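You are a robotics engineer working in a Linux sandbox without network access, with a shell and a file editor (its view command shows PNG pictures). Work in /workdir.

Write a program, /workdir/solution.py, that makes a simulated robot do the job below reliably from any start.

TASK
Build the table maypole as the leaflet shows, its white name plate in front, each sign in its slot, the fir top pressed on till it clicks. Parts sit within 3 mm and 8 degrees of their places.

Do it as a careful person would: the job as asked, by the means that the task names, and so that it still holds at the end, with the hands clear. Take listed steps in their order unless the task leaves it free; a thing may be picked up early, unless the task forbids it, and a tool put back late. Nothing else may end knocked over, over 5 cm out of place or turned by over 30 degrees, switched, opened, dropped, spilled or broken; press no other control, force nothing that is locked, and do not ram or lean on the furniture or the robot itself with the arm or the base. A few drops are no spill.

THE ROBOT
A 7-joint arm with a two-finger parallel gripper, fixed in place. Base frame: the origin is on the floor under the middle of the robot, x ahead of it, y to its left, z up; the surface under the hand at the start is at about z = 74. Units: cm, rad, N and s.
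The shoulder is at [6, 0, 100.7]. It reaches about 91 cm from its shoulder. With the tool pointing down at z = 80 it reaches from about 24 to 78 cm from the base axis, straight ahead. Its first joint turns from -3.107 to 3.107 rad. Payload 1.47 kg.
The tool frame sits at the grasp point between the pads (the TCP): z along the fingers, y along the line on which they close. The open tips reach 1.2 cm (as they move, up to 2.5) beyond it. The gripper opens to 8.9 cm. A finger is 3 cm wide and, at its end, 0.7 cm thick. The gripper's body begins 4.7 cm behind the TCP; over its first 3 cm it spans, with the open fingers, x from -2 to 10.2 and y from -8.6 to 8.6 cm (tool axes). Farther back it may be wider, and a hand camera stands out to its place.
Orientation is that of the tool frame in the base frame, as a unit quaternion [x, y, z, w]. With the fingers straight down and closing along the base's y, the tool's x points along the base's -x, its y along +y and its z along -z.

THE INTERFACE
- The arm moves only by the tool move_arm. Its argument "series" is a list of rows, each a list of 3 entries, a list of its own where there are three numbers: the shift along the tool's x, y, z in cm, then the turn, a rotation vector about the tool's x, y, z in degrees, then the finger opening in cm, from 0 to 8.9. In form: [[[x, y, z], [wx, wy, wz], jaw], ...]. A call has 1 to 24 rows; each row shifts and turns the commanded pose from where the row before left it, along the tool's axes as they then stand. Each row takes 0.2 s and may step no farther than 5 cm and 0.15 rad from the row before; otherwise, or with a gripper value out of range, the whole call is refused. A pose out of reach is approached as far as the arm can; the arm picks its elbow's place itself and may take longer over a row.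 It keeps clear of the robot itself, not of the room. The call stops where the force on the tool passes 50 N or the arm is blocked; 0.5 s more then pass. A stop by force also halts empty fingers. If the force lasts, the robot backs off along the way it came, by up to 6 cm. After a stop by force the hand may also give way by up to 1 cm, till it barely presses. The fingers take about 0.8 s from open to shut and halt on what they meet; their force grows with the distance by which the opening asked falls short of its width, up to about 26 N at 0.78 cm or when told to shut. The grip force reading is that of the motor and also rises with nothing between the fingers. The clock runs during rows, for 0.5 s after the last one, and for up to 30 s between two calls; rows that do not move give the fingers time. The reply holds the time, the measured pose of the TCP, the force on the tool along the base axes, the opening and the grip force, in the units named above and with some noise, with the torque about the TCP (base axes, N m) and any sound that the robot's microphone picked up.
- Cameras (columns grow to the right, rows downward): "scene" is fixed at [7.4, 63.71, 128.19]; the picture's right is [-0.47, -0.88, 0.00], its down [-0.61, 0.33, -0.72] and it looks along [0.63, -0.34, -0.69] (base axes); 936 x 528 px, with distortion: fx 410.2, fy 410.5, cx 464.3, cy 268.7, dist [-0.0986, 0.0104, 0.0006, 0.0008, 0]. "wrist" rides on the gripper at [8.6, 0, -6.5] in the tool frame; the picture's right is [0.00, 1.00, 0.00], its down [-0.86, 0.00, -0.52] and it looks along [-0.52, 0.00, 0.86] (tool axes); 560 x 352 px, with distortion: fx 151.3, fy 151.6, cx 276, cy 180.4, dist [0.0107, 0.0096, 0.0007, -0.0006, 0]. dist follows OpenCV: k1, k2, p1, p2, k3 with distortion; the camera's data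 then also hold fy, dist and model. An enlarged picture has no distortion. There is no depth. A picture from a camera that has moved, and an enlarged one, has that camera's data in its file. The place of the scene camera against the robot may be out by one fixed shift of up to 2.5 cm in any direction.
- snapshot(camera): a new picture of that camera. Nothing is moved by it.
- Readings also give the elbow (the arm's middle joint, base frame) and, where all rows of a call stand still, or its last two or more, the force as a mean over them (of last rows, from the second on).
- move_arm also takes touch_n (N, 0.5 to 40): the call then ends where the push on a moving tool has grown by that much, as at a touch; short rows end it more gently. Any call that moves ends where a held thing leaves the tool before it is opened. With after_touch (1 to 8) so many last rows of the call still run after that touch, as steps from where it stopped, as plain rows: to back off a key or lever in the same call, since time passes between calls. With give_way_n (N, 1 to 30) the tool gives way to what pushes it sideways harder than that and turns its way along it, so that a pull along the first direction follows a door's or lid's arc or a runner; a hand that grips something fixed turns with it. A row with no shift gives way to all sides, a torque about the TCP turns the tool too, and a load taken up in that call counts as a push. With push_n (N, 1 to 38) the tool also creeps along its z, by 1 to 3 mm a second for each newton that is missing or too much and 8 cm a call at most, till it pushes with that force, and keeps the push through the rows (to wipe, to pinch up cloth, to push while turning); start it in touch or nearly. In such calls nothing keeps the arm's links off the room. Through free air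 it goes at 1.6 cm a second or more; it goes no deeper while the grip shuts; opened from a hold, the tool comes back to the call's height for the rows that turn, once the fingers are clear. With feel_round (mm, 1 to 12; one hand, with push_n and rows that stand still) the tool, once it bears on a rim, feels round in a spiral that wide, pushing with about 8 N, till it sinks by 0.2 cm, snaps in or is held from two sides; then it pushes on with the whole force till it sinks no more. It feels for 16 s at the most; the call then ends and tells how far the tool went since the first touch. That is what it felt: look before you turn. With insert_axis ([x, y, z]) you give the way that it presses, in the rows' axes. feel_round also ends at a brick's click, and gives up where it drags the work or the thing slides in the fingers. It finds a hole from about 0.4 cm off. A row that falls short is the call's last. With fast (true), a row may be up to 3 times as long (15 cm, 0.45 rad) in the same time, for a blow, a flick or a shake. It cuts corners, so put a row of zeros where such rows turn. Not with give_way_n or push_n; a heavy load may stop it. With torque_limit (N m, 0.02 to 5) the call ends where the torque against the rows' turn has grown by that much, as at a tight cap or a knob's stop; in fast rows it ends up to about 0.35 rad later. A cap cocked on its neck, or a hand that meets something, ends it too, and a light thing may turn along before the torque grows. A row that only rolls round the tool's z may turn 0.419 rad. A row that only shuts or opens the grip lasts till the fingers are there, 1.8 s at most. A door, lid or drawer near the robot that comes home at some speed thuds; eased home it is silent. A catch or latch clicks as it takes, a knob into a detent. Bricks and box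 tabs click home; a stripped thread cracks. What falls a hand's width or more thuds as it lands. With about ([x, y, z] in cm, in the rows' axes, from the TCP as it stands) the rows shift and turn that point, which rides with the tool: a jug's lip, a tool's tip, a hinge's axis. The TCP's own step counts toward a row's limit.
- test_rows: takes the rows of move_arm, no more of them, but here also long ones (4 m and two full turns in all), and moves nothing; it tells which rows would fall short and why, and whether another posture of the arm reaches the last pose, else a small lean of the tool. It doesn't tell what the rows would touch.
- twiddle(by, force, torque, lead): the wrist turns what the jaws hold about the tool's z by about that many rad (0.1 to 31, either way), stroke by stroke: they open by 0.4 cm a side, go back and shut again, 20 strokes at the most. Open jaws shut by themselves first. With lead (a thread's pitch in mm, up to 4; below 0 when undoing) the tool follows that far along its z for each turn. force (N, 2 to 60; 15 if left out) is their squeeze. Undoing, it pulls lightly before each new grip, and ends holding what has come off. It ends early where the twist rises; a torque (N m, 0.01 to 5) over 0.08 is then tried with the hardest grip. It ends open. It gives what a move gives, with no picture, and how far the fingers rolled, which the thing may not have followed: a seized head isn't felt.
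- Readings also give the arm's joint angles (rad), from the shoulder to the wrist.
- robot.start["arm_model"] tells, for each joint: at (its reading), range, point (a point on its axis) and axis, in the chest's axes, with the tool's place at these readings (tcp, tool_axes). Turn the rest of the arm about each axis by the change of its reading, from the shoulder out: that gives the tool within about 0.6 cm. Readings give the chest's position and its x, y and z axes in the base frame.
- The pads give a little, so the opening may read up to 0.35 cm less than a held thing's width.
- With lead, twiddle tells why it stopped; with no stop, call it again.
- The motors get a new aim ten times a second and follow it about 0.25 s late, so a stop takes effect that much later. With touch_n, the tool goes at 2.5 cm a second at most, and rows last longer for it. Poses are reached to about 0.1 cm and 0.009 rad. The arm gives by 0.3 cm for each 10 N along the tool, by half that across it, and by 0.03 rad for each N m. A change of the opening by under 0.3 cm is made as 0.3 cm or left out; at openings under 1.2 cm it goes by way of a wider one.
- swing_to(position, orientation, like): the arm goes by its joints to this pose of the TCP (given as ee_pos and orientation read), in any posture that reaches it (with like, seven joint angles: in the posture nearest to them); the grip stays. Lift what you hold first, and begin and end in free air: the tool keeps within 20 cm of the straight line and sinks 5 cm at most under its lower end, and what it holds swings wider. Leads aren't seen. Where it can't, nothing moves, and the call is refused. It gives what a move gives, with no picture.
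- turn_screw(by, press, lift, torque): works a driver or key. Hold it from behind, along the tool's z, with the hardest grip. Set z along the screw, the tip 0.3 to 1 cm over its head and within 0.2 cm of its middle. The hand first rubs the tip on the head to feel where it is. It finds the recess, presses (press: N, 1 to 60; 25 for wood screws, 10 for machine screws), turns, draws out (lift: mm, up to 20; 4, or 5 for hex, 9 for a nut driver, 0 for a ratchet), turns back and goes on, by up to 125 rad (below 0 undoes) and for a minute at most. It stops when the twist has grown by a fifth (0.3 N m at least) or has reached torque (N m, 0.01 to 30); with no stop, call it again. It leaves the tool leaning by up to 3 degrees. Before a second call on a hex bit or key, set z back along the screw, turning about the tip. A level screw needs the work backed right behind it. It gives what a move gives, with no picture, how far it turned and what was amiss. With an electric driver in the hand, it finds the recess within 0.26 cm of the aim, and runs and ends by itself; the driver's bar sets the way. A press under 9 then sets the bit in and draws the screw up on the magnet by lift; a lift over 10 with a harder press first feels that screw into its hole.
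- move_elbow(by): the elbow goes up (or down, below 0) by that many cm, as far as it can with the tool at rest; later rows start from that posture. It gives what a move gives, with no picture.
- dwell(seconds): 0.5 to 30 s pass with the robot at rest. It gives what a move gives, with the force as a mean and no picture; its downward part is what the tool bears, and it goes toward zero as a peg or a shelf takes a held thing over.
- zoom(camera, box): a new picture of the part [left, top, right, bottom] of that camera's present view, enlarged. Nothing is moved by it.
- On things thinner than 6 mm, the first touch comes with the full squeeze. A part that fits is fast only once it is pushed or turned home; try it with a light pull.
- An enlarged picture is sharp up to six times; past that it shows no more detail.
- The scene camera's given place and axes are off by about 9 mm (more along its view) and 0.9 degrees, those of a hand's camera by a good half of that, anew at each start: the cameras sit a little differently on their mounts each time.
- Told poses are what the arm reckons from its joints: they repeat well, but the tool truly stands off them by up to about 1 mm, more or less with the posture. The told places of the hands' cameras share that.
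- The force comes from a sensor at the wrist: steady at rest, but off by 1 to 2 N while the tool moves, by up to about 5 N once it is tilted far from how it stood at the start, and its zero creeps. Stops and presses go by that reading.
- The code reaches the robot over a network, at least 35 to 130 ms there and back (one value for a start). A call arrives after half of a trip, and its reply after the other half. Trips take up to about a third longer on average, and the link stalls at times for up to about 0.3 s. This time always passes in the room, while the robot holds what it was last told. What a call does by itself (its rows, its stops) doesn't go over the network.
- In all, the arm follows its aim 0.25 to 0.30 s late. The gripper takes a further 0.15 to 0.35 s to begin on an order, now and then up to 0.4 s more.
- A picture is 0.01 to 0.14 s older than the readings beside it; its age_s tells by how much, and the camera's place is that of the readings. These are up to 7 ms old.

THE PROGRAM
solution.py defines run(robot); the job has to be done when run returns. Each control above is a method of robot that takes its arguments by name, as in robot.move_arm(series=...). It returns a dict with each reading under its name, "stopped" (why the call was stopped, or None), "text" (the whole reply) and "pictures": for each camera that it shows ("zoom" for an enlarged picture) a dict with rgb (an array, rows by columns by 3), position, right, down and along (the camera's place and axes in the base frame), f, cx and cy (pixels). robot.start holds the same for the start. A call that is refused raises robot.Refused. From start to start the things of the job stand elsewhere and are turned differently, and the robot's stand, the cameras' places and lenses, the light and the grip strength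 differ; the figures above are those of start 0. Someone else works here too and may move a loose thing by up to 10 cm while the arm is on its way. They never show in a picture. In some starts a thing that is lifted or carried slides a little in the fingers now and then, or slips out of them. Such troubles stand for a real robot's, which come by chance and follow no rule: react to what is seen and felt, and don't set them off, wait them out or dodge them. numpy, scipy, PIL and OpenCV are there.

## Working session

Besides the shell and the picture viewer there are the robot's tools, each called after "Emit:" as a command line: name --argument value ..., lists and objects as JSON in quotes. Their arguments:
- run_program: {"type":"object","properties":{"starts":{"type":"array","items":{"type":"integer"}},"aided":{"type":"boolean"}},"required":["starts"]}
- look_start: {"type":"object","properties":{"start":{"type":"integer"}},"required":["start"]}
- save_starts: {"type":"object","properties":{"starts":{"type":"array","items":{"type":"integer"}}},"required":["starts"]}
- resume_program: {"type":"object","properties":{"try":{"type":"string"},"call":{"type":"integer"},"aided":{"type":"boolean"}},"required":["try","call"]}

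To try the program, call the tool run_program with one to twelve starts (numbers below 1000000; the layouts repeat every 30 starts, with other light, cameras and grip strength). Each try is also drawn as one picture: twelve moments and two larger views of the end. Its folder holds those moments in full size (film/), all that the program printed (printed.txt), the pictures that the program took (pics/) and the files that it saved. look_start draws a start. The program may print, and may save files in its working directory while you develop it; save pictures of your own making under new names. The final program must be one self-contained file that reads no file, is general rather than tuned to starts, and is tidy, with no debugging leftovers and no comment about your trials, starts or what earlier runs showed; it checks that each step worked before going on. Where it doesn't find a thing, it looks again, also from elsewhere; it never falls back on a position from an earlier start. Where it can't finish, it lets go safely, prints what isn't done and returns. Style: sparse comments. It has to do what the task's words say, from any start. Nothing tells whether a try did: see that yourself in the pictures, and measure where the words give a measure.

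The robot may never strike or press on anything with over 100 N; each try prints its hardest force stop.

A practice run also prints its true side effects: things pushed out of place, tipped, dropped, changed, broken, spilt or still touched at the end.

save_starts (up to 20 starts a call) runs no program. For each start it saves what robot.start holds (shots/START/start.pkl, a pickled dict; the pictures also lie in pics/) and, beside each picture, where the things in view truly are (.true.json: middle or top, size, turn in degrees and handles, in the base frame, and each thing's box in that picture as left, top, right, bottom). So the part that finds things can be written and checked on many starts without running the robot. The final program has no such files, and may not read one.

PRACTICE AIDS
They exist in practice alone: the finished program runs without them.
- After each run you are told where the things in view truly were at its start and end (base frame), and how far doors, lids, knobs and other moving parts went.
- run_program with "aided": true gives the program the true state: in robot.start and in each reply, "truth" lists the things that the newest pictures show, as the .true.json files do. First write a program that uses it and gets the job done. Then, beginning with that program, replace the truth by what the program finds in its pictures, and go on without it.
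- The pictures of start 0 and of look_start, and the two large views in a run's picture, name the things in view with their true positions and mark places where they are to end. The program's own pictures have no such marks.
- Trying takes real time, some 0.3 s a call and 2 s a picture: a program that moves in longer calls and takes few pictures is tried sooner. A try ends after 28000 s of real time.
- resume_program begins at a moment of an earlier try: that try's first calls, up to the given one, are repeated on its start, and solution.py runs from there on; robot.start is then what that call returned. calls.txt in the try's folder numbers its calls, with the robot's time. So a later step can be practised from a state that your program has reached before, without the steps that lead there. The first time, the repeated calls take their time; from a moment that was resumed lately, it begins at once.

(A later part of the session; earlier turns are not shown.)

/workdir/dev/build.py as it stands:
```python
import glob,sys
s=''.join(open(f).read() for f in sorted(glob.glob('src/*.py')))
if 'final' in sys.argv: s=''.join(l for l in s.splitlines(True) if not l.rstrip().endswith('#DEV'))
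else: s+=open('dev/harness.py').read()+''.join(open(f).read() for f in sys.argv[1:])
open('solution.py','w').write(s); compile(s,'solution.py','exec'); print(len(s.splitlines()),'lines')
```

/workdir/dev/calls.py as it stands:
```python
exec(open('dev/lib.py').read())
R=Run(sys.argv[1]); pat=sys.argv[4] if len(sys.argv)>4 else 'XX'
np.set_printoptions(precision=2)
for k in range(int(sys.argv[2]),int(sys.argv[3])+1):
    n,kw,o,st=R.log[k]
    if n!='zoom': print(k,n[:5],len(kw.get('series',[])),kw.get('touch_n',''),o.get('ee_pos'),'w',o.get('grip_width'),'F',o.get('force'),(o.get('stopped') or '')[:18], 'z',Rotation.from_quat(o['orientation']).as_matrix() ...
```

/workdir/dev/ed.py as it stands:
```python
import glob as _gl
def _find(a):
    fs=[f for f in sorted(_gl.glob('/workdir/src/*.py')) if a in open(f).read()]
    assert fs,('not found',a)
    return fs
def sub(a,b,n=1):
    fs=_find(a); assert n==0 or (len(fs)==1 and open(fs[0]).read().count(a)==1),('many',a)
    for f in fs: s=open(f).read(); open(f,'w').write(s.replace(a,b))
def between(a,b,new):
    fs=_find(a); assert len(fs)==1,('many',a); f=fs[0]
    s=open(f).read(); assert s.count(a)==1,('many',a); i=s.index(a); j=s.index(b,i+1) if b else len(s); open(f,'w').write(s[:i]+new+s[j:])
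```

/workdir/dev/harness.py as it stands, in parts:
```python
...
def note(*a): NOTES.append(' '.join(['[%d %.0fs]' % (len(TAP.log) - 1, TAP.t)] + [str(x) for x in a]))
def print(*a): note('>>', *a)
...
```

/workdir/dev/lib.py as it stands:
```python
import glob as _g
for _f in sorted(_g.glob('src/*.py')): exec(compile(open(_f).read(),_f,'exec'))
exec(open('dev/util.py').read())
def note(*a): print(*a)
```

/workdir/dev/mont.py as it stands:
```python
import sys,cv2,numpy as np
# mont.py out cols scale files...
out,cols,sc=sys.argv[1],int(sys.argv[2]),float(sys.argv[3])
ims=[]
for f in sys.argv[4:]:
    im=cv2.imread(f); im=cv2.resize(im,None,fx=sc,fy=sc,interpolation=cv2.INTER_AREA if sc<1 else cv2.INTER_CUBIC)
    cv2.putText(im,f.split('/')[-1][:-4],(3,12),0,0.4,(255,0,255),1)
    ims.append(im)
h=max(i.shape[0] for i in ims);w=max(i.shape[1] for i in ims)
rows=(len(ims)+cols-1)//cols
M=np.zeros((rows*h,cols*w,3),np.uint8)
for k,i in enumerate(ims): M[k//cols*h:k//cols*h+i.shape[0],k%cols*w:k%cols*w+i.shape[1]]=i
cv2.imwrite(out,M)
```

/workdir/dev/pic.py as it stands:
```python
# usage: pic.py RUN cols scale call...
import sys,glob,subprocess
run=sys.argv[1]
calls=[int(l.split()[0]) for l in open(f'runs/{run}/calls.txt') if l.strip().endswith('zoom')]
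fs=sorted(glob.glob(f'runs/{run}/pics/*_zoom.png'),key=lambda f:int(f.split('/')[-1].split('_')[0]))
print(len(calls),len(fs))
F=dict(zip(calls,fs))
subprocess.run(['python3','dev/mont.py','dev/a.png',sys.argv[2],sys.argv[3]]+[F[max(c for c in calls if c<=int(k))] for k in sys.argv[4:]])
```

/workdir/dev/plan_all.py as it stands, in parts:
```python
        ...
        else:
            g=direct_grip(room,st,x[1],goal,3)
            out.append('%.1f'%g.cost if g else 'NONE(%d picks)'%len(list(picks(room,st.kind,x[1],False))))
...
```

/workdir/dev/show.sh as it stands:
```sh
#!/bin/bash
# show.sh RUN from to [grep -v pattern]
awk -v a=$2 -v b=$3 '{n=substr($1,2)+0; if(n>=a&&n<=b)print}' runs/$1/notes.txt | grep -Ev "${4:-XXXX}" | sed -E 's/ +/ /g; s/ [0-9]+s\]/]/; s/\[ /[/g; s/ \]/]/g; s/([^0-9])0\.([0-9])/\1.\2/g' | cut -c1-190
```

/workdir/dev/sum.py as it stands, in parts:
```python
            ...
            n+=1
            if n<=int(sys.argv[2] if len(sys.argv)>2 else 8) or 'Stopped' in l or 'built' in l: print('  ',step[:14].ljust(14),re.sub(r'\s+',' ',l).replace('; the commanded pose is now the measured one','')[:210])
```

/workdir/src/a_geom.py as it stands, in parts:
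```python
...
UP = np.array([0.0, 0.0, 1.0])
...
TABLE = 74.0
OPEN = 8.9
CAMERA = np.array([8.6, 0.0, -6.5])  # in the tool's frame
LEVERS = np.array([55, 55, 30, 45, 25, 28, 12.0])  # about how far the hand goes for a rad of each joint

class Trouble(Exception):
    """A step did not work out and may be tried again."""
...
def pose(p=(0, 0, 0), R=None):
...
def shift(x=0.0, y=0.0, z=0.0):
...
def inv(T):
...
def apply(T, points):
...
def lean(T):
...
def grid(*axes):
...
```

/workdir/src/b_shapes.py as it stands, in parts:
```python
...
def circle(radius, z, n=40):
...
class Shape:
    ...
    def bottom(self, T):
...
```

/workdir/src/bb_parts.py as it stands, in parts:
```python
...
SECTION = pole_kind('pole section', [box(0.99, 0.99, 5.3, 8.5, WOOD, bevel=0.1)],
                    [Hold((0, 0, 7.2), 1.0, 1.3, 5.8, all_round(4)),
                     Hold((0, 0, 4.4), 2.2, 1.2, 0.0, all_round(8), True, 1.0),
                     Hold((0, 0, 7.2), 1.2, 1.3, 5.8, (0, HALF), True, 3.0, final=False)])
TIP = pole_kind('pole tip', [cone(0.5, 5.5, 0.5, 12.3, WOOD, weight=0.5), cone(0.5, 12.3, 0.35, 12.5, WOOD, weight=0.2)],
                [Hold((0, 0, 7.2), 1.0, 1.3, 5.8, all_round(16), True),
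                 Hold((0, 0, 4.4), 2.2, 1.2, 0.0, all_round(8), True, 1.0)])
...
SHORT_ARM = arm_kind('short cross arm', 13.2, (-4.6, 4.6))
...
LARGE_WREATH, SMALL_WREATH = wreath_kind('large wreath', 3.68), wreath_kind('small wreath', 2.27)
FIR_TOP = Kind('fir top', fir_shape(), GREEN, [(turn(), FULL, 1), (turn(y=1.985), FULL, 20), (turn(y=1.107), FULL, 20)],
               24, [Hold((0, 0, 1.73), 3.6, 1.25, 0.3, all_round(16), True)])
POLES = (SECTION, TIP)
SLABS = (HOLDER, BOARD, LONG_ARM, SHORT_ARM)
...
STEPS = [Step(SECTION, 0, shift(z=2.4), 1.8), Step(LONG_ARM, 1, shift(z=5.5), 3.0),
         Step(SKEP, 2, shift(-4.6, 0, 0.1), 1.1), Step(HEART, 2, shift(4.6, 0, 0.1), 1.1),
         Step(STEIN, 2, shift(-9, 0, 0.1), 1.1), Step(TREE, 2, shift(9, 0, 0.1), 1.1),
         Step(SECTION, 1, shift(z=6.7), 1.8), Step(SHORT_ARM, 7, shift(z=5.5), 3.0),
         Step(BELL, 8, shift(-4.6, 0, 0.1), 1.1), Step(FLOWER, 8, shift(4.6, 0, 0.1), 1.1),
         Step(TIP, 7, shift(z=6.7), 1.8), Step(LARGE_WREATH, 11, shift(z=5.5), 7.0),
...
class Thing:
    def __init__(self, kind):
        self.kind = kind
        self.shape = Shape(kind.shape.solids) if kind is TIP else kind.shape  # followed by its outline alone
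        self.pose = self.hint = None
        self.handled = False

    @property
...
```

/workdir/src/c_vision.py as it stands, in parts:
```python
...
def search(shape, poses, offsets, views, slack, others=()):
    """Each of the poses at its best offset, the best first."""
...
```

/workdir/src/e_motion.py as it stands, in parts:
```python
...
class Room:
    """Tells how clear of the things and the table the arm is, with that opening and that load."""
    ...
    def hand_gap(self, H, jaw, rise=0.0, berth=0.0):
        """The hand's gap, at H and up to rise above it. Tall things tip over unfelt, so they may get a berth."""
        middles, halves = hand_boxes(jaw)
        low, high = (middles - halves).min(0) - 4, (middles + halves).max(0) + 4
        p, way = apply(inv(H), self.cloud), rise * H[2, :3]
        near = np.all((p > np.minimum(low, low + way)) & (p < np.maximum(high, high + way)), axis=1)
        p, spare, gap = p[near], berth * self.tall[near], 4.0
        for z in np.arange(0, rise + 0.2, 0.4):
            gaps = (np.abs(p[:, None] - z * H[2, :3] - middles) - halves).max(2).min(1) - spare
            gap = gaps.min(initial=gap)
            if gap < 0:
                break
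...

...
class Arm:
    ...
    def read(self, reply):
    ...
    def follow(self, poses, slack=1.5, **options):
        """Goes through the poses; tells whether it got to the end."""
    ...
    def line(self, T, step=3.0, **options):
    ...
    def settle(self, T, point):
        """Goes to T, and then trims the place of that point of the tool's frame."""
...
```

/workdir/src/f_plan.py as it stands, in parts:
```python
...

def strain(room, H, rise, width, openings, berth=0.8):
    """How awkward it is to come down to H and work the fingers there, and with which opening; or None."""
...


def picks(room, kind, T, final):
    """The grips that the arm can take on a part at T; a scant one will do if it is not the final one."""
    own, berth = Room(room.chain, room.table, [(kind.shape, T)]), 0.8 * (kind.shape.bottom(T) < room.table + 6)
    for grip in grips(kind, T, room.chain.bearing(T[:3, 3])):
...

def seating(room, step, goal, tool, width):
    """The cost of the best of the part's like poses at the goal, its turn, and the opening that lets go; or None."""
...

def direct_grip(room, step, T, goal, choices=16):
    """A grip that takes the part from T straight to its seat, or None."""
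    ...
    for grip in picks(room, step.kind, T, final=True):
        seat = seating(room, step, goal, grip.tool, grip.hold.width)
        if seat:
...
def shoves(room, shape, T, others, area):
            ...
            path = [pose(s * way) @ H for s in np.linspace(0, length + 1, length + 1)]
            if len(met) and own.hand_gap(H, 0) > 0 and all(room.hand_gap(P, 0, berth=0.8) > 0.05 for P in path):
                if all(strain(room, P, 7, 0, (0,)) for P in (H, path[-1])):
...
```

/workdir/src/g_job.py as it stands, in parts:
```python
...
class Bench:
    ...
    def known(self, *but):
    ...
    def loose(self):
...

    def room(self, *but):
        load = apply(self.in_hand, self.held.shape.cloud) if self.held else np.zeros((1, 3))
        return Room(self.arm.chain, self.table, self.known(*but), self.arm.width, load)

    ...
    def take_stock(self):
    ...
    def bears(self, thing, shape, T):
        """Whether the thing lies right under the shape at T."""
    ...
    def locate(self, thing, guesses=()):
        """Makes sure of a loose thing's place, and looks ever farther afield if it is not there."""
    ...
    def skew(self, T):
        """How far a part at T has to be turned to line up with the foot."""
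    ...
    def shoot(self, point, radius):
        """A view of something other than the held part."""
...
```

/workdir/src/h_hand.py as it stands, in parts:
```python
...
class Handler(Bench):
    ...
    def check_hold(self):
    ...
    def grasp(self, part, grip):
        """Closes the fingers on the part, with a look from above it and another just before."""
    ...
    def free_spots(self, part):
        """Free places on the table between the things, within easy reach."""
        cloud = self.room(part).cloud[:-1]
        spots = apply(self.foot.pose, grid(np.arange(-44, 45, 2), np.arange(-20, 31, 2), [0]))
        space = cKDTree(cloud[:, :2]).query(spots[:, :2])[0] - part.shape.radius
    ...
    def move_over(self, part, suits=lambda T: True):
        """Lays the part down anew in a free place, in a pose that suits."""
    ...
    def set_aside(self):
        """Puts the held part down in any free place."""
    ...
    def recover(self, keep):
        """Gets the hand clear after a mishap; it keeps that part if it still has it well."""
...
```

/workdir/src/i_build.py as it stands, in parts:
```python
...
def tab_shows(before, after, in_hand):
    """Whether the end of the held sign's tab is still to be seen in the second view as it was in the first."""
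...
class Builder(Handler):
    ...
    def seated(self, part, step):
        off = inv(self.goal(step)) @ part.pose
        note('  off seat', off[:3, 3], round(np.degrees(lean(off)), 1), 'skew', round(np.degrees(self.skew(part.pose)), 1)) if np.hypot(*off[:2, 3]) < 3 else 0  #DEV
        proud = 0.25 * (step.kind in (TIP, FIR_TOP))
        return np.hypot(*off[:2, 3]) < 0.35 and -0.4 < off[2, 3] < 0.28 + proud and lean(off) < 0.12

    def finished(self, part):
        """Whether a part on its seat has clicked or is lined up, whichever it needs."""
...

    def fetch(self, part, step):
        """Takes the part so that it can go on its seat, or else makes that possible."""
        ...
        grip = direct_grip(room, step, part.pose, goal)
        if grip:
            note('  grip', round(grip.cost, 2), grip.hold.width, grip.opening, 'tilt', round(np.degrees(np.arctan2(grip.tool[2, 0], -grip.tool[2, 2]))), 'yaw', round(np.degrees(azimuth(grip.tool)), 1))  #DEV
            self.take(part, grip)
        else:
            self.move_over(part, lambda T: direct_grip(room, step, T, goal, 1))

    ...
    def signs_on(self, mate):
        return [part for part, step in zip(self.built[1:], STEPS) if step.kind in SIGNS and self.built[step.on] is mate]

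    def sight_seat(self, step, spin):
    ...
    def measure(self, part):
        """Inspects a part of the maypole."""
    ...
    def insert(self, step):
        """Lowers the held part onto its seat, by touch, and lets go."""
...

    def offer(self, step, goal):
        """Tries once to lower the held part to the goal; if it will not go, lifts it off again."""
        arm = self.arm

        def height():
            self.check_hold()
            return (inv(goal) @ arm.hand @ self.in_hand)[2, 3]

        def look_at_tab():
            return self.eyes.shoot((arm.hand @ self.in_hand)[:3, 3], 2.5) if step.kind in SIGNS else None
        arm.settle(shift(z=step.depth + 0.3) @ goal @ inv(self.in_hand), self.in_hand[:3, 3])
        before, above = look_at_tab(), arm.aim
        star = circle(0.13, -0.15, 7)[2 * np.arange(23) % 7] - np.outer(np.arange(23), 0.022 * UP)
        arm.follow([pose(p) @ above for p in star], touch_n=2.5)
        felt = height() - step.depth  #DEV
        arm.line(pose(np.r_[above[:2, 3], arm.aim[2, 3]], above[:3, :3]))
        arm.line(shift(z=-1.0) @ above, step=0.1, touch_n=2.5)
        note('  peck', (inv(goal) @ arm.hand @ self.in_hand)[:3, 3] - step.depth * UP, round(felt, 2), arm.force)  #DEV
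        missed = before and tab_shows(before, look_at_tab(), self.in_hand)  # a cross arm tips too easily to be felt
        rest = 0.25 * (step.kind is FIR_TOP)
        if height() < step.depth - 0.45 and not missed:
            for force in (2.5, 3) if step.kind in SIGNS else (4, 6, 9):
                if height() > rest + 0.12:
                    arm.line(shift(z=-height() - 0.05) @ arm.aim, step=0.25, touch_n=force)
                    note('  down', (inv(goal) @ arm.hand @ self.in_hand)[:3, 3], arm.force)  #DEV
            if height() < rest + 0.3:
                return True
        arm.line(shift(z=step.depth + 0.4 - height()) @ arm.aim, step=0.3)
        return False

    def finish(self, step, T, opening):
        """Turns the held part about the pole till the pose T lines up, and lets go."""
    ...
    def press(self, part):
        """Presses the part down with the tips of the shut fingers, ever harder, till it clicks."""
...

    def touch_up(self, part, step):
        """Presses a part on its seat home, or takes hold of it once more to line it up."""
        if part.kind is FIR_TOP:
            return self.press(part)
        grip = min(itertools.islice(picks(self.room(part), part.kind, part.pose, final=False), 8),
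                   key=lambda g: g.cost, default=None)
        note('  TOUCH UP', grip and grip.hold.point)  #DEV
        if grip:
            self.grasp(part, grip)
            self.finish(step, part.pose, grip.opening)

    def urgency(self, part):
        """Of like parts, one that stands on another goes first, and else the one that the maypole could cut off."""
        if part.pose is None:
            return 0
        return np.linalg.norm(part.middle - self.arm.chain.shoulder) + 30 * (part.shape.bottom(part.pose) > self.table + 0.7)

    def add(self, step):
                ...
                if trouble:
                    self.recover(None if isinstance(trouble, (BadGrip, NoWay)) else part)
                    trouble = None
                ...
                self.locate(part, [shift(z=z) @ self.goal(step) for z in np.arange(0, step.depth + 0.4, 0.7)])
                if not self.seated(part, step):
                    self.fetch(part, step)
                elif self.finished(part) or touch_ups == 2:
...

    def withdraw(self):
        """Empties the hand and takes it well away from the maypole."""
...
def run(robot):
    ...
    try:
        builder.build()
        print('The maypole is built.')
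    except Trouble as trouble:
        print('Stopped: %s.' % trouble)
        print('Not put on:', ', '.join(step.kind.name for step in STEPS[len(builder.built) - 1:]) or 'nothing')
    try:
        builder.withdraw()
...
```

```bash
cd /workdir && python3 - <<'E'
exec(open('dev/ed.py').read())
sub("openings, berth=0.8):","openings, berth=BERTH):")
sub("0.8 * (kind.shape.bottom(T) < room.table + 6)","BERTH * (kind.shape.bottom(T) < room.table + 6)")
sub("room.hand_gap(P, 0, berth=0.8)","room.hand_gap(P, 0, berth=BERTH)")
sub("OPEN = 8.9\n","OPEN = 8.9\nBERTH = 0.45  # kept from tall things, which tip over unfelt\n")
sub('''"""The hand's gap, at H and up to rise above it. Tall things tip over unfelt, so they may get a berth."""''','''"""The hand's least gap at H and up to rise above it."""''')

sub('''    def room(self, *but):
        load = apply(self.in_hand, self.held.shape.cloud) if self.held else np.zeros((1, 3))
        return Room(self.arm.chain, self.table, self.known(*but), self.arm.width, load)''','''    def room(self, *but, also=()):
        load = apply(self.in_hand, self.held.shape.cloud) if self.held else np.zeros((1, 3))
        return Room(self.arm.chain, self.table, self.known(*but) + list(also), self.arm.width, load)''')
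sub("""        cloud = self.room(part).cloud[:-1]
""","""        site = apply(self.foot.pose, grid(np.arange(-13, 14), (-4, 0, 4), [0]))
        cloud = np.vstack([self.room(part).cloud, site])
""")
sub('"""Free places on the table between the things, within easy reach."""','"""Free places on the table between the things, off the maypole\'s site and within easy reach."""')

sub("""        proud = 0.25 * (step.kind in (TIP, FIR_TOP))
        return np.hypot(*off[:2, 3]) < 0.35 and -0.4 < off[2, 3] < 0.28 + proud and lean(off) < 0.12""",
"""        proud = 0.6 if step.kind in (*POLES, FIR_TOP) else 0.3
        return np.hypot(*off[:2, 3]) < 0.4 and -0.8 < off[2, 3] < proud and lean(off) < 0.12""")

between("    def offer(self, step, goal):","    def finish(self",'''    def offer(self, step, goal):
        """Tries once to lower the held part to the goal; if it will not go, lifts it off again."""
        arm, slack = self.arm, min(0.275 * step.depth, 0.45)

        def height():
            self.check_hold()
            return (inv(goal) @ arm.hand @ self.in_hand)[2, 3]

        def look_at_tab():
            return self.eyes.shoot((arm.hand @ self.in_hand)[:3, 3], 2.5) if step.kind in SIGNS else None
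        arm.settle(shift(z=step.depth + slack) @ goal @ inv(self.in_hand), self.in_hand[:3, 3])
        before, above = look_at_tab(), arm.aim
        star = itertools.cycle(circle(0.13, 0, 7)[[0, 2, 4, 6, 1, 3, 5]])
        arm.follow([pose(next(star) - z * UP) @ above for z in np.arange(0.15, 2.15 * slack, 0.022)], touch_n=2.5)
        felt = height() - step.depth  #DEV
        arm.line(pose(np.r_[above[:2, 3], arm.aim[2, 3]], above[:3, :3]))
        arm.line(shift(z=-3.3 * slack) @ above, step=0.1, touch_n=2.5)
        note('  peck', (inv(goal) @ arm.hand @ self.in_hand)[:3, 3] - step.depth * UP, round(felt, 2), arm.force)  #DEV
        missed = before and tab_shows(before, look_at_tab(), self.in_hand)  # a cross arm tips too easily to be felt
        rest = 0.25 * (step.kind is FIR_TOP)
        if height() < step.depth - 1.5 * slack and not missed:
            for force in (2.5, 3) if step.kind in SIGNS else (4, 6, 9):
                if height() > rest + 0.4 * slack:
                    arm.line(shift(z=0.25 - slack - height()) @ arm.aim, step=0.25, touch_n=force)
                    note('  down', (inv(goal) @ arm.hand @ self.in_hand)[:3, 3], arm.force)  #DEV
            if height() < rest + slack:
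                return True
        arm.line(shift(z=step.depth + slack + 0.1 - height()) @ arm.aim, step=0.3)
        return False

''')

between("    def urgency(self, part):","    def withdraw(self):",'''    def persist(self, task, part, *arguments):
        """Repeats a task on the part, getting over mishaps, till it tells that it is done."""
        trouble = None
        for _ in range(16):
            try:
                if trouble:
                    self.recover(part if task == self.put_on and not isinstance(trouble, (BadGrip, NoWay)) else None)
                    trouble = None
                if task(part, *arguments):
                    return
            except Lost:
                raise
            except Trouble as mishap:
                print('Trying again:', mishap)
                trouble = mishap
        raise Trouble('all tries with the %s have failed' % part.kind.name)

    def put_on(self, part, step):
        """Takes the part a stage nearer to its seat; tells whether it is seen to be there."""
        if self.held:
            self.insert(step)
        self.locate(part, [shift(z=z) @ self.goal(step) for z in np.arange(0, step.depth + 0.4, 0.7)])
        if not self.seated(part, step):
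            self.fetch(part, step)
        elif self.finished(part) or part.touch_ups == 3:
            return True
        else:
            part.touch_ups += 1
            self.touch_up(part, step)
        return False

    def prospect(self, part, T, k):
        """The cost of taking the part from T to its seat once the first k steps are done."""
        poses = [self.foot.pose]
        for step in STEPS:
            poses.append(poses[step.on] @ step.seat)
        maypole = [(step.kind.shape, P) for step, P in zip(STEPS[:k], poses[1:])]
        widened = [(shape, pose(p) @ P) for shape, P in maypole for p in circle(1, 0, 5)]
        grip = direct_grip(self.room(part, also=widened), self.room(part, also=maypole), STEPS[k], T, poses[k + 1], 1)
        return grip.cost if grip else np.inf

    def bring_out(self, part, k):
        """Moves the part into the open if it would be hard to get at for step k; tells whether it lies well."""
        self.locate(part)
        if self.prospect(part, part.pose, k) < np.inf:
            return True
        if not self.unload(part):
            self.move_over(part, lambda T: self.prospect(part, T, k) < np.inf)
        return False

    def lay_out(self):
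        """Gives the part for each step, and sees to it that the maypole will cut none of them off."""
        parts = [next(thing for thing in self.things if thing.kind is step.kind) for step in STEPS]
        lower, upper = [k for k, step in enumerate(STEPS) if step.kind is SECTION]

        def urgency(section):
            if section.pose is None:
                return False, 0
            return self.bears(parts[lower + 1], section.shape, section.pose), self.prospect(section, section.pose, upper)
        parts[upper], parts[lower] = sorted((thing for thing in self.things if thing.kind is SECTION), key=urgency)
        for k, part in enumerate(parts[2:], 2):
            if part.pose is not None and self.prospect(part, part.pose, k) == np.inf:
                note('STEP OUT', part.kind.name)  #DEV
                self.persist(self.bring_out, part, k)
        return parts

    def mend(self):
        """Looks over the cross arms and the signs that are on, and puts them right."""
        for part, step in zip(self.built[1:], STEPS):
            if part.kind in (*SLABS, *SIGNS):
                note('STEP MEND', part.kind.name)  #DEV
                part.touch_ups = 0
                self.persist(self.put_on, part, step)

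    def build(self):
        self.take_stock()
        for part, step in zip(self.lay_out(), STEPS):
            if step.kind in (SHORT_ARM, LARGE_WREATH):  # these will be in the way of what is under them
                self.mend()
            note('STEP', step.kind.name)  #DEV
            self.persist(self.put_on, part, step)
            self.built.append(part)
        self.mend()

    def undone(self):
        """The names of the parts that are not known to be on as they should."""
        names = [step.kind.name for part, step in zip(self.built[1:], STEPS) if part.pose is None or part is self.held
                 or self.built[step.on].pose is None or not (self.seated(part, step) and self.finished(part))]
        return names + [step.kind.name for step in STEPS[len(self.built) - 1:]]

''')
between("    def fetch(self, part, step):","        if grip:\n            note('  grip'",'''    def unload(self, part):
        """Takes off another part that lies on this one; tells whether there was any."""
        for other in self.loose() * (part.kind in SLABS):
            if other is not part and other.kind.holds and other.pose is not None:
                if self.bears(part, other.shape, other.pose):
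                    self.locate(other)
                    self.move_over(other)
                    return True
        return False

    def fetch(self, part, step):
        """Takes the part so that it can go on its seat, or else makes that possible."""
        if self.unload(part):
            return
        room, goal = self.room(part), self.goal(step)
        grip = direct_grip(room, room, step, part.pose, goal)
''')
sub("direct_grip(room, step, T, goal, 1))","direct_grip(room, room, step, T, goal, 1))")
sub("def direct_grip(room, step, T, goal, choices=16):","def direct_grip(room, seat_room, step, T, goal, choices=16):")
sub("seat = seating(room, step, goal, grip.tool, grip.hold.width)","seat = seating(seat_room, step, goal, grip.tool, grip.hold.width)")
sub("        self.handled = False\n","        self.handled, self.touch_ups = False, 0\n")
sub("""        return [part for part, step in zip(self.built[1:], STEPS) if step.kind in SIGNS and self.built[step.on] is mate]""",
"""        return [part for part, step in zip(self.built[1:], STEPS) if step.kind in SIGNS and self.built[step.on] is mate
                and part.pose is not None and self.seated(part, step)]""")
sub("""        builder.build()
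        print('The maypole is built.')
    except Trouble as trouble:
        print('Stopped: %s.' % trouble)
        print('Not put on:', ', '.join(step.kind.name for step in STEPS[len(builder.built) - 1:]) or 'nothing')
""","""        builder.build()
    except Trouble as trouble:
        print('Stopped: %s.' % trouble)
    undone = builder.undone()
    print('Not in place: %s.' % ', '.join(undone) if undone else 'The maypole is built.')
""")
sub("""        note('  off seat', off[:3, 3], round(np.degrees(lean(off)), 1), 'skew', round(np.degrees(self.skew(part.pose)), 1)) if np.hypot(*off[:2, 3]) < 3 else 0  #DEV
""","")
sub("""        if not self.seated(part, step):
            self.fetch""","""        off = inv(self.goal(step)) @ part.pose; note('  off seat', off[:3, 3], round(np.degrees(lean(off)), 1), 'skew', round(np.degrees(self.skew(part.pose)), 1)) if np.hypot(*off[:2, 3]) < 3 else 0  #DEV
        if not self.seated(part, step):
            self.fetch""")
E
sed -i "s/direct_grip(room,st/direct_grip(room,room,st/" dev/plan_all.py; sed -i "s/RELAY|/RELAY|SHOVE|STEP OUT|/; s/'built' in l/'built' in l or 'Not in' in l/" dev/sum.py; python3 dev/build.py
```

```text
2043 lines
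```

```bash
cd /workdir && python3 - <<'E'
exec(open('dev/ed.py').read())
sub("self.recover(part if task == self.put_on and not isinstance(trouble, (BadGrip, NoWay)) else None)","self.recover(None if isinstance(trouble, (BadGrip, NoWay)) else part)")
sub('''tells whether it lies well."""
''','''tells whether it lies well."""
        if self.held:
            self.set_aside()
''')
sub('''            self.fetch(part, step)
        elif self.finished(part) or part.touch_ups == 3:
            return True
        else:
            part.touch_ups += 1
            self.touch_up(part, step)
        return False
''','''            self.fetch(part, step)
            return False
        return self.touch_up(part, step)

    def line_up(self, part, step):
        return not self.measure(part) or self.touch_up(part, step)
''')
between("    def touch_up(self, part, step):","    def persist(self",'''    def touch_up(self, part, step):
        """Presses a part on its seat home, or takes hold of it to line it up; tells if there was no more to do."""
        if self.finished(part) or part.touch_ups == 3:
            return True
        part.touch_ups += 1
        if part.kind is FIR_TOP:
            self.press(part)
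            return False
        grip = min(itertools.islice(picks(self.room(part), part.kind, part.pose, final=False), 8),
                   key=lambda g: g.cost, default=None)
        note('  TOUCH UP', grip and np.array(grip.hold.point))  #DEV
        if grip:
            self.grasp(part, grip)
            self.finish(step, part.pose, grip.opening)
        return not grip

''')
sub("""                part.touch_ups = 0
                self.persist(self.put_on, part, step)""","""                part.touch_ups = 0
                self.persist(self.put_on if part.kind in SIGNS else self.line_up, part, step)""")
E
python3 dev/build.py
```

```text
2049 lines
```

Emit:
run_program --starts '[19,24,25,26,28,29]' --aided true

```text
start 19: the program ran to its end; ended at 1105 s after 792 calls; force stops 0; side effects: none; picture: runs/021_start19/film.png
truly, at the start (base frame, cm): striped pole section middle [28.1, 71.6, 78.2], turned -70.0 degrees; long cross arm middle [23.0, 34.4, 74.6], turned 144.0 degrees; striped pole section middle [20.7, 52.5, 78.2], turned 152.0 degrees; short cross arm middle [7.1, 53.6, 74.6], turned -60.0 degrees; striped pole tip middle [19.7, 69.1, 81.4], turned -47.0 degrees; blue stein sign middle [51.4, 25.6, 77.0], turned -45.0 degrees; yellow skep sign middle [42.1, 25.9, 77.0], turned -45.0 degrees; white heart sign middle [56.3, 20.8, 77.0], turned -45.0 degrees; green fir sign middle [51.7, 16.3, 77.0], turned -45.0 degrees; red bell sign middle [46.9, 21.1, 77.0], turned -45.0 degrees; black flower sign middle [46.6, 30.4, 77.0], turned -45.0 degrees; large wreath middle [53.5, 46.7, 75.4], turned -139.0 degrees; small wreath middle [35.7, 18.7, 75.4], turned 11.0 degrees; little fir top middle [63.1, 30.1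, 75.3], turned -85.0 degrees; maypole foot middle [30.4, 46.0, 76.1], turned -45.0 degrees; sign holder middle [49.2, 23.4, 74.8], turned -45.0 degrees
truly, at the end (base frame, cm): striped pole section middle [30.5, 46.0, 87.3], turned -135.0 degrees; long cross arm middle [30.4, 46.0, 82.5], turned 135.0 degrees; striped pole section middle [30.4, 46.0, 80.6], turned 135.0 degrees; short cross arm middle [30.4, 46.0, 89.2], turned -45.0 degrees; striped pole tip middle [30.5, 46.0, 96.0], turned -45.0 degrees; blue stein sign middle [24.1, 52.3, 84.5], turned -44.0 degrees; yellow skep sign middle [27.2, 49.2, 84.5], turned -46.0 degrees; white heart sign middle [33.6, 42.7, 84.5], turned -46.0 degrees; green fir sign middle [36.7, 39.6, 84.5], turned -45.0 degrees; red bell sign middle [27.2, 49.2, 91.2], turned -45.0 degrees; black flower sign middle [33.7, 42.8, 91.2], turned -46.0 degrees; large wreath middle [30.5, 46.0, 96.7], turned -135.0 degrees; small wreath middle [30.5, 46.0, 99.5], turned 46.0 degrees; little fir top middle [30.5, 46.0, 103.8], turned -29.0 degrees

start 24: the program ran to its end; ended at 903 s after 683 calls; force stops 0; side effects: none; picture: runs/021_start24/film.png
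truly, at the start (base frame, cm): striped pole section middle [45.8, 44.7, 78.2], turned 121.0 degrees; long cross arm middle [27.9, 38.2, 74.6], turned 53.0 degrees; striped pole section middle [20.9, 40.8, 78.2], turned -86.0 degrees; short cross arm middle [17.2, 44.6, 74.6], turned 49.0 degrees; striped pole tip middle [23.2, 63.8, 81.4], turned -60.0 degrees; blue stein sign middle [57.6, 9.0, 77.0], turned -43.0 degrees; yellow skep sign middle [48.3, 9.0, 77.0], turned -43.0 degrees; white heart sign middle [62.6, 4.4, 77.0], turned -43.0 degrees; green fir sign middle [58.2, -0.3, 77.0], turned -43.0 degrees; red bell sign middle [53.2, 4.4, 77.0], turned -43.0 degrees; black flower sign middle [52.6, 13.7, 77.0], turned -43.0 degrees; large wreath middle [61.3, 28.9, 75.4], turned -94.0 degrees; small wreath middle [37.5, 17.4, 75.4], turned 45.0 degrees; little fir top middle [71.6, 13.2, 75.3], turned -38.0 degrees; maypole foot middle [41.0, 35.4, 76.1], turned -45.0 degrees; sign holder middle [55.4, 6.7, 74.8], turned -43.0 degrees
truly, at the end (base frame, cm): striped pole section middle [41.0, 35.4, 87.3], turned 135.0 degrees; long cross arm middle [41.0, 35.4, 82.5], turned 135.0 degrees; striped pole section middle [41.0, 35.4, 80.6], turned -135.0 degrees; short cross arm middle [41.0, 35.4, 89.2], turned 134.0 degrees; striped pole tip middle [23.2, 63.8, 81.4], turned -60.0 degrees; blue stein sign middle [34.7, 41.7, 84.5], turned -45.0 degrees; yellow skep sign middle [37.8, 38.6, 84.5], turned -45.0 degrees; white heart sign middle [44.3, 32.2, 84.5], turned -45.0 degrees; green fir sign middle [47.4, 29.0, 84.5], turned -45.0 degrees; red bell sign middle [37.8, 38.7, 91.2], turned -45.0 degrees; black flower sign middle [46.1, 19.6, 75.7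], turned -44.0 degrees; large wreath middle [61.3, 28.9, 75.4], turned -94.0 degrees; small wreath middle [37.5, 17.4, 75.4], turned 45.0 degrees; little fir top middle [71.6, 13.2, 75.3], turned -38.0 degrees

start 25: the program ran to its end; ended at 1275 s after 870 calls; force stops 0; side effects: none; picture: runs/021_start25/film.png
truly, at the start (base frame, cm): striped pole section middle [60.3, 53.1, 78.2], turned 38.0 degrees; long cross arm middle [39.6, 39.8, 74.6], turned 87.0 degrees; striped pole section middle [32.5, 36.8, 78.2], turned 23.0 degrees; short cross arm middle [46.5, 47.7, 74.6], turned -78.0 degrees; striped pole tip middle [56.1, 45.9, 81.4], turned -85.0 degrees; blue stein sign middle [49.3, -12.3, 77.0], turned -111.0 degrees; yellow skep sign middle [45.8, -3.7, 77.0], turned -111.0 degrees; white heart sign middle [46.8, -18.7, 77.0], turned -111.0 degrees; green fir sign middle [40.9, -16.4, 77.0], turned -111.0 degrees; red bell sign middle [43.3, -10.0, 77.0], turned -111.0 degrees; black flower sign middle [51.7, -6.0, 77.0], turned -111.0 degrees; large wreath middle [68.2, -1.9, 75.4], turned 79.0 degrees; small wreath middle [77.5, -18.9, 75.4], turned 57.0 degrees; little fir top middle [68.2, -26.3, 76.8], turned -70.0 degrees; sign holder middle [46.3, -11.2, 74.8], turned -111.0 degrees; maypole foot middle [49.0, 16.0, 76.1], turned -90.0 degrees
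truly, at the end (base frame, cm): striped pole section middle [49.0, 16.0, 80.6], turned 0.0 degrees; long cross arm middle [49.1, 16.0, 82.5], turned 91.0 degrees; striped pole section middle [49.1, 16.0, 87.3], turned 1.0 degrees; short cross arm middle [49.1, 16.0, 89.2], turned -89.0 degrees; striped pole tip middle [49.1, 16.0, 96.0], turned -89.0 degrees; blue stein sign middle [49.0, 25.0, 84.5], turned -89.0 degrees; yellow skep sign middle [49.0, 20.6, 84.5], turned -88.0 degrees; white heart sign middle [49.1, 11.4, 84.5], turned -89.0 degrees; green fir sign middle [49.2, 7.0, 84.5], turned -90.0 degrees; red bell sign middle [49.0, 20.6, 91.2], turned -88.0 degrees; black flower sign middle [49.1, 11.4, 91.2], turned -90.0 degrees; large wreath middle [49.1, 16.0, 96.7], turned 90.0 degrees; small wreath middle [49.1, 16.0, 99.5], turned 87.0 degrees; little fir top middle [49.1, 16.0, 103.8], turned -22.0 degrees

start 26: the program ran to its end; ended at 1325 s after 949 calls; force stops 0; side effects: none; picture: runs/021_start26/film.png
truly, at the start (base frame, cm): striped pole section middle [19.9, 67.6, 78.2], turned -82.0 degrees; long cross arm middle [9.4, 52.4, 74.6], turned -34.0 degrees; striped pole section middle [11.8, 60.5, 78.2], turned -12.0 degrees; short cross arm middle [16.1, 64.2, 74.6], turned -39.0 degrees; blue stein sign middle [44.4, 26.0, 77.0], turned -37.0 degrees; yellow skep sign middle [35.2, 25.0, 77.0], turned -37.0 degrees; white heart sign middle [49.9, 21.9, 77.0], turned -37.0 degrees; green fir sign middle [46.0, 16.8, 77.0], turned -37.0 degrees; red bell sign middle [40.6, 20.9, 77.0], turned -37.0 degrees; black flower sign middle [39.0, 30.1, 77.0], turned -37.0 degrees; large wreath middle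 [66.6, 17.8, 75.4], turned 25.0 degrees; small wreath middle [54.1, 40.8, 75.4], turned -32.0 degrees; little fir top middle [69.9, 27.9, 76.8], turned -43.0 degrees; sign holder middle [42.5, 23.4, 74.8], turned -37.0 degrees
truly, at the end (base frame, cm): striped pole section middle [30.5, 53.0, 87.3], turned -134.0 degrees; long cross arm middle [30.4, 53.1, 82.5], turned -45.0 degrees; striped pole section middle [30.4, 53.1, 80.6], turned -44.0 degrees; short cross arm middle [30.5, 53.0, 89.2], turned -44.0 degrees; striped pole tip middle [30.5, 53.1, 96.0], turned -45.0 degrees; blue stein sign middle [24.1, 59.4, 84.5], turned -44.0 degrees; white heart sign middle [33.7, 49.8, 84.5], turned -45.0 degrees; green fir sign middle [36.8, 46.8, 84.5], turned -45.0 degrees; red bell sign middle [27.2, 56.2, 91.2], turned -44.0 degrees; black flower sign middle [33.8, 49.8, 91.2], turned -45.0 degrees; large wreath middle [30.5, 53.0, 96.7], turned 44.0 degrees; small wreath middle [30.5, 53.1, 99.5], turned -39.0 degrees; little fir top middle [30.5, 53.1, 103.8], turned -9.0 degrees

start 28: the program ran to its end; ended at 1170 s after 820 calls; force stops 0; side effects: none; picture: runs/021_start28/film.png
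truly, at the start (base frame, cm): striped pole section middle [30.5, 67.5, 78.2], turned -153.0 degrees; long cross arm middle [15.3, 40.6, 74.6], turned -28.0 degrees; striped pole section middle [14.6, 61.0, 78.2], turned -5.0 degrees; short cross arm middle [18.4, 49.4, 74.6], turned -33.0 degrees; striped pole tip middle [29.9, 53.7, 81.4], turned -25.0 degrees; blue stein sign middle [54.7, 7.5, 77.0], turned -19.0 degrees; yellow skep sign middle [46.1, 3.7, 77.0], turned -19.0 degrees; white heart sign middle [61.1, 5.3, 77.0], turned -19.0 degrees; green fir sign middle [59.0, -0.8, 77.0], turned -19.0 degrees; red bell sign middle [52.5, 1.5, 77.0], turned -19.0 degrees; black flower sign middle [48.2, 9.8, 77.0], turned -19.0 degrees; large wreath middle [46.0, 44.8, 75.4], turned -159.0 degrees; small wreath middle [51.6, 27.2, 75.4], turned -166.0 degrees; little fir top middle [79.4, 11.6, 76.8], turned -62.0 degrees; sign holder middle [53.6, 4.5, 74.8], turned -19.0 degrees; maypole foot middle [37.5, 31.8, 76.1], turned -45.0 degrees
truly, at the end (base frame, cm): striped pole section middle [37.5, 31.8, 80.6], turned -135.0 degrees; long cross arm middle [37.4, 31.8, 82.5], turned -46.0 degrees; striped pole section middle [37.5, 31.8, 87.3], turned -45.0 degrees; short cross arm middle [37.5, 31.9, 89.2], turned 136.0 degrees; striped pole tip middle [37.5, 31.8, 96.0], turned -45.0 degrees; blue stein sign middle [31.1, 38.3, 84.5], turned -46.0 degrees; yellow skep sign middle [34.2, 35.1, 84.5], turned -45.0 degrees; white heart sign middle [40.6, 28.6, 84.5], turned -46.0 degrees; green fir sign middle [43.7, 25.4, 84.5], turned -46.0 degrees; red bell sign middle [34.2, 35.1, 91.2], turned -44.0 degrees; black flower sign middle [40.8, 28.6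, 91.2], turned -45.0 degrees; large wreath middle [37.5, 31.9, 96.7], turned 139.0 degrees; small wreath middle [37.4, 31.8, 99.5], turned -134.0 degrees; little fir top middle [37.5, 31.8, 103.8], turned -29.0 degrees

start 29: the program ran to its end; ended at 1165 s after 838 calls; force stops 0; side effects: none; picture: runs/021_start29/film.png
truly, at the start (base frame, cm): striped pole section middle [17.9, 66.6, 78.2], turned 139.0 degrees; long cross arm middle [15.3, 43.1, 74.6], turned 91.0 degrees; striped pole section middle [38.9, 44.1, 78.2], turned 144.0 degrees; short cross arm middle [0.9, 63.6, 74.6], turned -67.0 degrees; striped pole tip middle [22.6, 55.5, 81.4], turned -49.0 degrees; blue stein sign middle [51.8, 15.0, 77.0], turned -45.0 degrees; yellow skep sign middle [42.4, 15.3, 77.0], turned -45.0 degrees; white heart sign middle [56.6, 10.2, 77.0], turned -45.0 degrees; green fir sign middle [52.0, 5.7, 77.0], turned -45.0 degrees; red bell sign middle [47.2, 10.5, 77.0], turned -45.0 degrees; black flower sign middle [46.9, 19.8, 77.0], turned -45.0 degrees; large wreath middle [46.3, -1.2, 75.4], turned -151.0 degrees; small wreath middle [50.6, 28.6, 75.4], turned -30.0 degrees; little fir top middle [66.6, 12.5, 76.8], turned -68.0 degrees; sign holder middle [49.5, 12.7, 74.8], turned -45.0 degrees; maypole foot middle [33.9, 35.4, 76.1], turned -45.0 degrees
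truly, at the end (base frame, cm): striped pole section middle [33.9, 35.4, 87.3], turned 135.0 degrees; long cross arm middle [33.9, 35.4, 82.5], turned 136.0 degrees; striped pole section middle [33.9, 35.4, 80.6], turned 135.0 degrees; short cross arm middle [33.9, 35.3, 89.2], turned -45.0 degrees; striped pole tip middle [34.0, 35.4, 96.0], turned -46.0 degrees; blue stein sign middle [27.5, 41.7, 84.5], turned -44.0 degrees; yellow skep sign middle [30.6, 38.7, 84.5], turned -44.0 degrees; white heart sign middle [37.2, 32.2, 84.5], turned -45.0 degrees; green fir sign middle [40.4, 29.1, 84.5], turned -45.0 degrees; red bell sign middle [30.7, 38.5, 91.2], turned -44.0 degrees; black flower sign middle [37.1, 32.1, 91.2], turned -45.0 degrees; large wreath middle [34.0, 35.4, 96.7], turned -134.0 degrees; small wreath middle [34.0, 35.4, 99.5], turned -45.0 degrees; little fir top middle [34.0, 35.4, 103.8], turned -34.0 degrees
```

```bash
cd /workdir && python3 dev/sum.py 021 8 | cut -c1-150; k=$(grep -m1 "left the tool" runs/021_start24/notes.txt | tr -d '[' | cut -d' ' -f1); dev/show.sh 021_start24 $((k-3)) $((k+45)) | cut -c1-150; cat > dev/mendstat.py <<'E'
import sys,glob,re,numpy as np
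rows=[]
for d in sorted(glob.glob(f'runs/{sys.argv[1]}_start*')):
    L=open(d+'/notes.txt').read().splitlines(); mend=False
    for a,l in zip(L,L[1:]):
        if 'STEP' in l: mend='MEND' in l
        if mend and 'off seat' in l:
            x=np.array(re.search(r'seat \[([^]]*)\] (\S+)',l).expand(r'\1 \2').split(),float); m=re.search(r'inspect (\D+) (\S+)',a); rows.append((np.hypot(*x[:2]),x[2],x[3],-float(m[2]),d[5:],l.split()[0],m[1]))
print(len(rows))
for j,n in enumerate(('xy','z','lean','score')): print(n,[(round(abs(r[j]),2).__float__(),)+r[4:] for r in sorted(rows,key=lambda r:-r[j])[:4]])
E
python3 dev/mendstat.py 021
```

```text
== runs/021_start19 [792 1105s] cpu 184 pecks 14
    pole tip      [509 692s] >> Trying again: the pole tip is no longer where it was
    fir top       [697 959s] in hand fir top 0.50 [63.25 30.03 78.2 ] lean 114 yaw 70.2 err [ 0.05 0.03 -0.1 ] yaw -77.0 tilt 112 SLID [0.49 0.5 0.47]
    MEND black fl [791 1101s] >> The maypole is built.
== runs/021_start24 [683 903s] cpu 166 pecks 9
    OUT short cro [50 56s] STEP OUT short cross arm
    OUT short cro [57 94s] RELAY [16.91 50.77 73.84] 0.0
    green fir sig [335 465s] !! move_arm stopped in row 6: the held thing left the tool None [56.15, 9.19, 88.88] 0.0
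    green fir sig [335 465s] >> Trying again: the arm was stopped on its way
    green fir sig [366 502s] in hand green fir sign 0.68 [54.81 6.53 84.3 ] lean 66 yaw 135.4 err [ 0.11 -0.07 0.1 ] yaw -44.0 tilt 67 SLID [0.58 0.68
    short cross a [488 659s] in hand short cross arm 0.81 [41. 35.33 94.62] lean 0 yaw 135.1 err [ 0. 0.13 -0.08] yaw 135.0 tilt 0 SLID [0.76 0.81 0.8
    short cross a [488 659s] >> Trying again: the short cross arm slid in the fingers
    black flower  [580 774s] !! move_arm stopped in row 11: the held thing left the tool None [52.66, 13.73, 84.57] 0.0
    black flower  [681 896s] >> Stopped: the black flower sign is nowhere to be seen.
    black flower  [681 896s] >> Not in place: black flower sign, pole tip, large wreath, small wreath, fir top.
== runs/021_start25 [870 1275s] cpu 178 pecks 18
    yellow skep s [171 277s] in hand yellow skep sign 0.80 [49. 20.75 88.46] lean 0 yaw -90.2 err [-0. 0.05 0.06] yaw -91.0 tilt 0 SLID [0.76 0.8 0.77
    yellow skep s [171 277s] >> Trying again: the yellow skep sign slid in the fingers
    MEND long cro [391 572s] TOUCH UP [6.13 0. 0.7 ]
    small wreath  [741 1079s] in hand small wreath 0.63 [ 49.16 15.95 106.98] lean 1 yaw 90.1 err [0.06 0.15 0.18] yaw 87.0 tilt 2 SLID [0.5 0.63 0.61
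    small wreath  [741 1079s] >> Trying again: the small wreath slid in the fingers
    MEND black fl [869 1271s] >> The maypole is built.
== runs/021_start26 [949 1325s] cpu 186 pecks 14
    OUT short cro [52 64s] STEP OUT short cross arm
    OUT short cro [58 102s] RELAY [27.61 36.06 74. ] 1.4901161193847656e-08
    yellow skep s [203 304s] in hand yellow skep sign 0.83 [27.02 56.17 88.18] lean 0 yaw -44.2 err [ 0.02 -0.03 0.08] yaw -45.0 tilt 0 SLID [0.44 0.8
    yellow skep s [203 304s] >> Trying again: the yellow skep sign slid in the fingers
    red bell sign [507 704s] in hand red bell sign 0.84 [27.21 56.32 94.92] lean 1 yaw -44.3 err [ 0.01 -0.08 0.02] yaw -45.0 tilt 1 SLID [0.45 0.84 0
    red bell sign [507 704s] >> Trying again: the red bell sign slid in the fingers
    MEND long cro [618 858s] TOUCH UP [9.2 0. 0.7]
    small wreath  [743 1042s] >> Trying again: the small wreath is no longer where it was
    MEND black fl [948 1321s] >> The maypole is built.
== runs/021_start28 [820 1170s] cpu 181 pecks 14
    MEND black fl [819 1168s] >> The maypole is built.
== runs/021_start29 [838 1165s] cpu 179 pecks 16
    MEND black fl [837 1163s] >> The maypole is built.
[334] in hand green fir sign .68 [58.18 -.39 81.84] lean 0 yaw -43.2 err [-.02 -.09 -.16] yaw -43.0 tilt 0 [.68 .65] (-.01 .09 -.07|.0 -.0 .4)
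[335] !! move_arm stopped in row 6: the held thing left the tool; the commanded pose is now the measured one None [56.15, 9.19, 88.88] .0
[335] >> Trying again: the arm was stopped on its way
[345] candidates green fir sign .52 [54.9 6.7 77.1]
[350] inspect green fir sign .71 [54.85 6.71 77.1] lean 66 yaw 136.1 err [.05 .01 -.1] yaw -44.0 tilt 67 .69 free (.00 -.01 .02|-.9 -.9 -.3)
[350] grip 5.39 .6 1.4 tilt -15 yaw 180.0
[354] take green fir sign .86 [54.85 6.71 77.1] lean 66 yaw 136.1 err [.05 .01 -.1] yaw -44.0 tilt 67 (-.04 -.14 .00|-.0 .0 .1)
[361] take green fir sign .76 [54.81 6.57 77.1] lean 66 yaw 136.3 err [.01 -.13 -.1] yaw -44.0 tilt 67 (-.01 .02 -.00|-.0 .0 -.3)
[366] in hand green fir sign .68 [54.81 6.53 84.3] lean 66 yaw 135.4 err [.11 -.07 .1] yaw -44.0 tilt 67 SLID [.58 .68] (.21 .06 -.17|-.3 .0 .2)
[372] mate (.09 -.13 .00|.1 -.1 .9) .82 [-0. 3. -0.] [-0. -4. -0.]
[374] in hand green fir sign .64 [47.59 29.19 88.68] lean 0 yaw 135.6 err [.09 -.11 -.02] yaw -44.0 tilt 2 [.64 .58] (-.00 .00 -.01|.0 -.0 .1)
[380] peck [.04 -.03 -.63] -.33 [-.6 -.3 -.2]
84
xy [(0.26, '021_start19', '[589', 'red bell sign'), (0.26, '021_start26', '[944', 'red bell sign'), (0.21, '021_start19', '[774', 'green fir sign'), (0.21, '021_start26', '[648', 'yellow skep sign')]
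z [(0.2, '021_start28', '[574', 'yellow skep sign'), (0.2, '021_start28', '[581', 'white heart sign'), (0.18, '021_start28', '[595', 'green fir sign'), (0.17, '021_start28', '[589', 'blue stein sign')]
lean [(2.2, '021_start19', '[566', 'white heart sign'), (0.1, '021_start19', '[560', 'yellow skep sign'), (0.1, '021_start19', '[571', 'blue stein sign'), (0.1, '021_start19', '[577', 'green fir sign')]
score [(0.58, '021_start19', '[761', 'white heart sign'), (0.6, '021_start26', '[916', 'white heart sign'), (0.62, '021_start19', '[560', 'yellow skep sign'), (0.62, '021_start19', '[566', 'white heart sign')]
```

```bash
cd /workdir && dev/show.sh 021_start24 578 683 | cut -c1-150; python3 dev/calls.py 021_start24 579 583 flower | sed -E 's/ z \[.*\] \(/ (/'; python3 dev/pic.py 021_start24 3 1 584 587 590 595 597 602
```

```text
[580] !! move_arm stopped in row 11: the held thing left the tool; the commanded pose is now the measured one None [52.66, 13.73, 84.57] .0
[580] >> Trying again: the black flower sign is not in the fingers as it should be
[590] candidates black flower sign .44 [27.4 10. 77.8]
[594] NOT THERE black flower sign .26 [27.36 10.01 77.79] lean 66 yaw 3.4 err [-18.74 -9.59 2.09] yaw -44.0 tilt 90
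[620] candidates black flower sign .53 [18.7 21.9 76.8] .49 [18.7 20.4 75.4] .47 [18.1 20.3 74.1]
[626] NOT THERE black flower sign .24 [18.73 21.87 76.85] lean 90 yaw -92.7 err [-27.37 2.27 1.15] yaw -44.0 tilt 90
[633] NOT THERE black flower sign .18 [18.75 20.41 75.42] lean 90 yaw 90.6 err [-27.35 .81 -.28] yaw -44.0 tilt 90
[638] NOT THERE black flower sign .22 [18.07 20.34 74.14] lean 90 yaw 15.5 err [-28.03 .74 -1.56] yaw -44.0 tilt 90
[663] candidates black flower sign .53 [29.6 -16.2 75.5] .44 [99.2 8.5 75.4] .41 [19.7 12.1 76.4]
[669] NOT THERE black flower sign .35 [29.64 -16.17 75.51] lean 66 yaw 23.4 err [-16.46 -35.77 -.19] yaw -44.0 tilt 90
[673] NOT THERE black flower sign .33 [99.16 8.54 75.43] lean 90 yaw -44.0 err [53.06 -11.06 -.27] yaw -44.0 tilt 90
[681] NOT THERE black flower sign .24 [19.68 12.14 76.45] lean 90 yaw 90.0 err [-26.42 -7.46 .75] yaw -44.0 tilt 90
[681] >> Stopped: the black flower sign is nowhere to be seen.
[681] >> Not in place: black flower sign, pole tip, large wreath, small wreath, fir top.
[683] cpu 166
579 move_ 1  [52.61, 13.67, 79.9] w 3.38 F [-0.5, 0.0, -0.2]  ([52.6, 13.7, 77.0], -43.0, 0)
580 move_ 11 15 [52.66, 13.73, 84.57] w 0.0 F [-0.9, -0.2, -0.3] stopped in row 11: ([45.6, 20.2, 75.8], -50.0, 66)
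581 move_ 4  [52.64, 13.73, 84.57] w 0.0 F [-0.7, -0.2, -0.4]  ([46.1, 19.6, 75.7], -44.0, 90)
582 move_ 5  [48.98, 21.86, 101.07] w 0.0 F [-0.7, -0.1, -0.5]  ([46.1, 19.6, 75.7], -44.0, 90)
215 215
```

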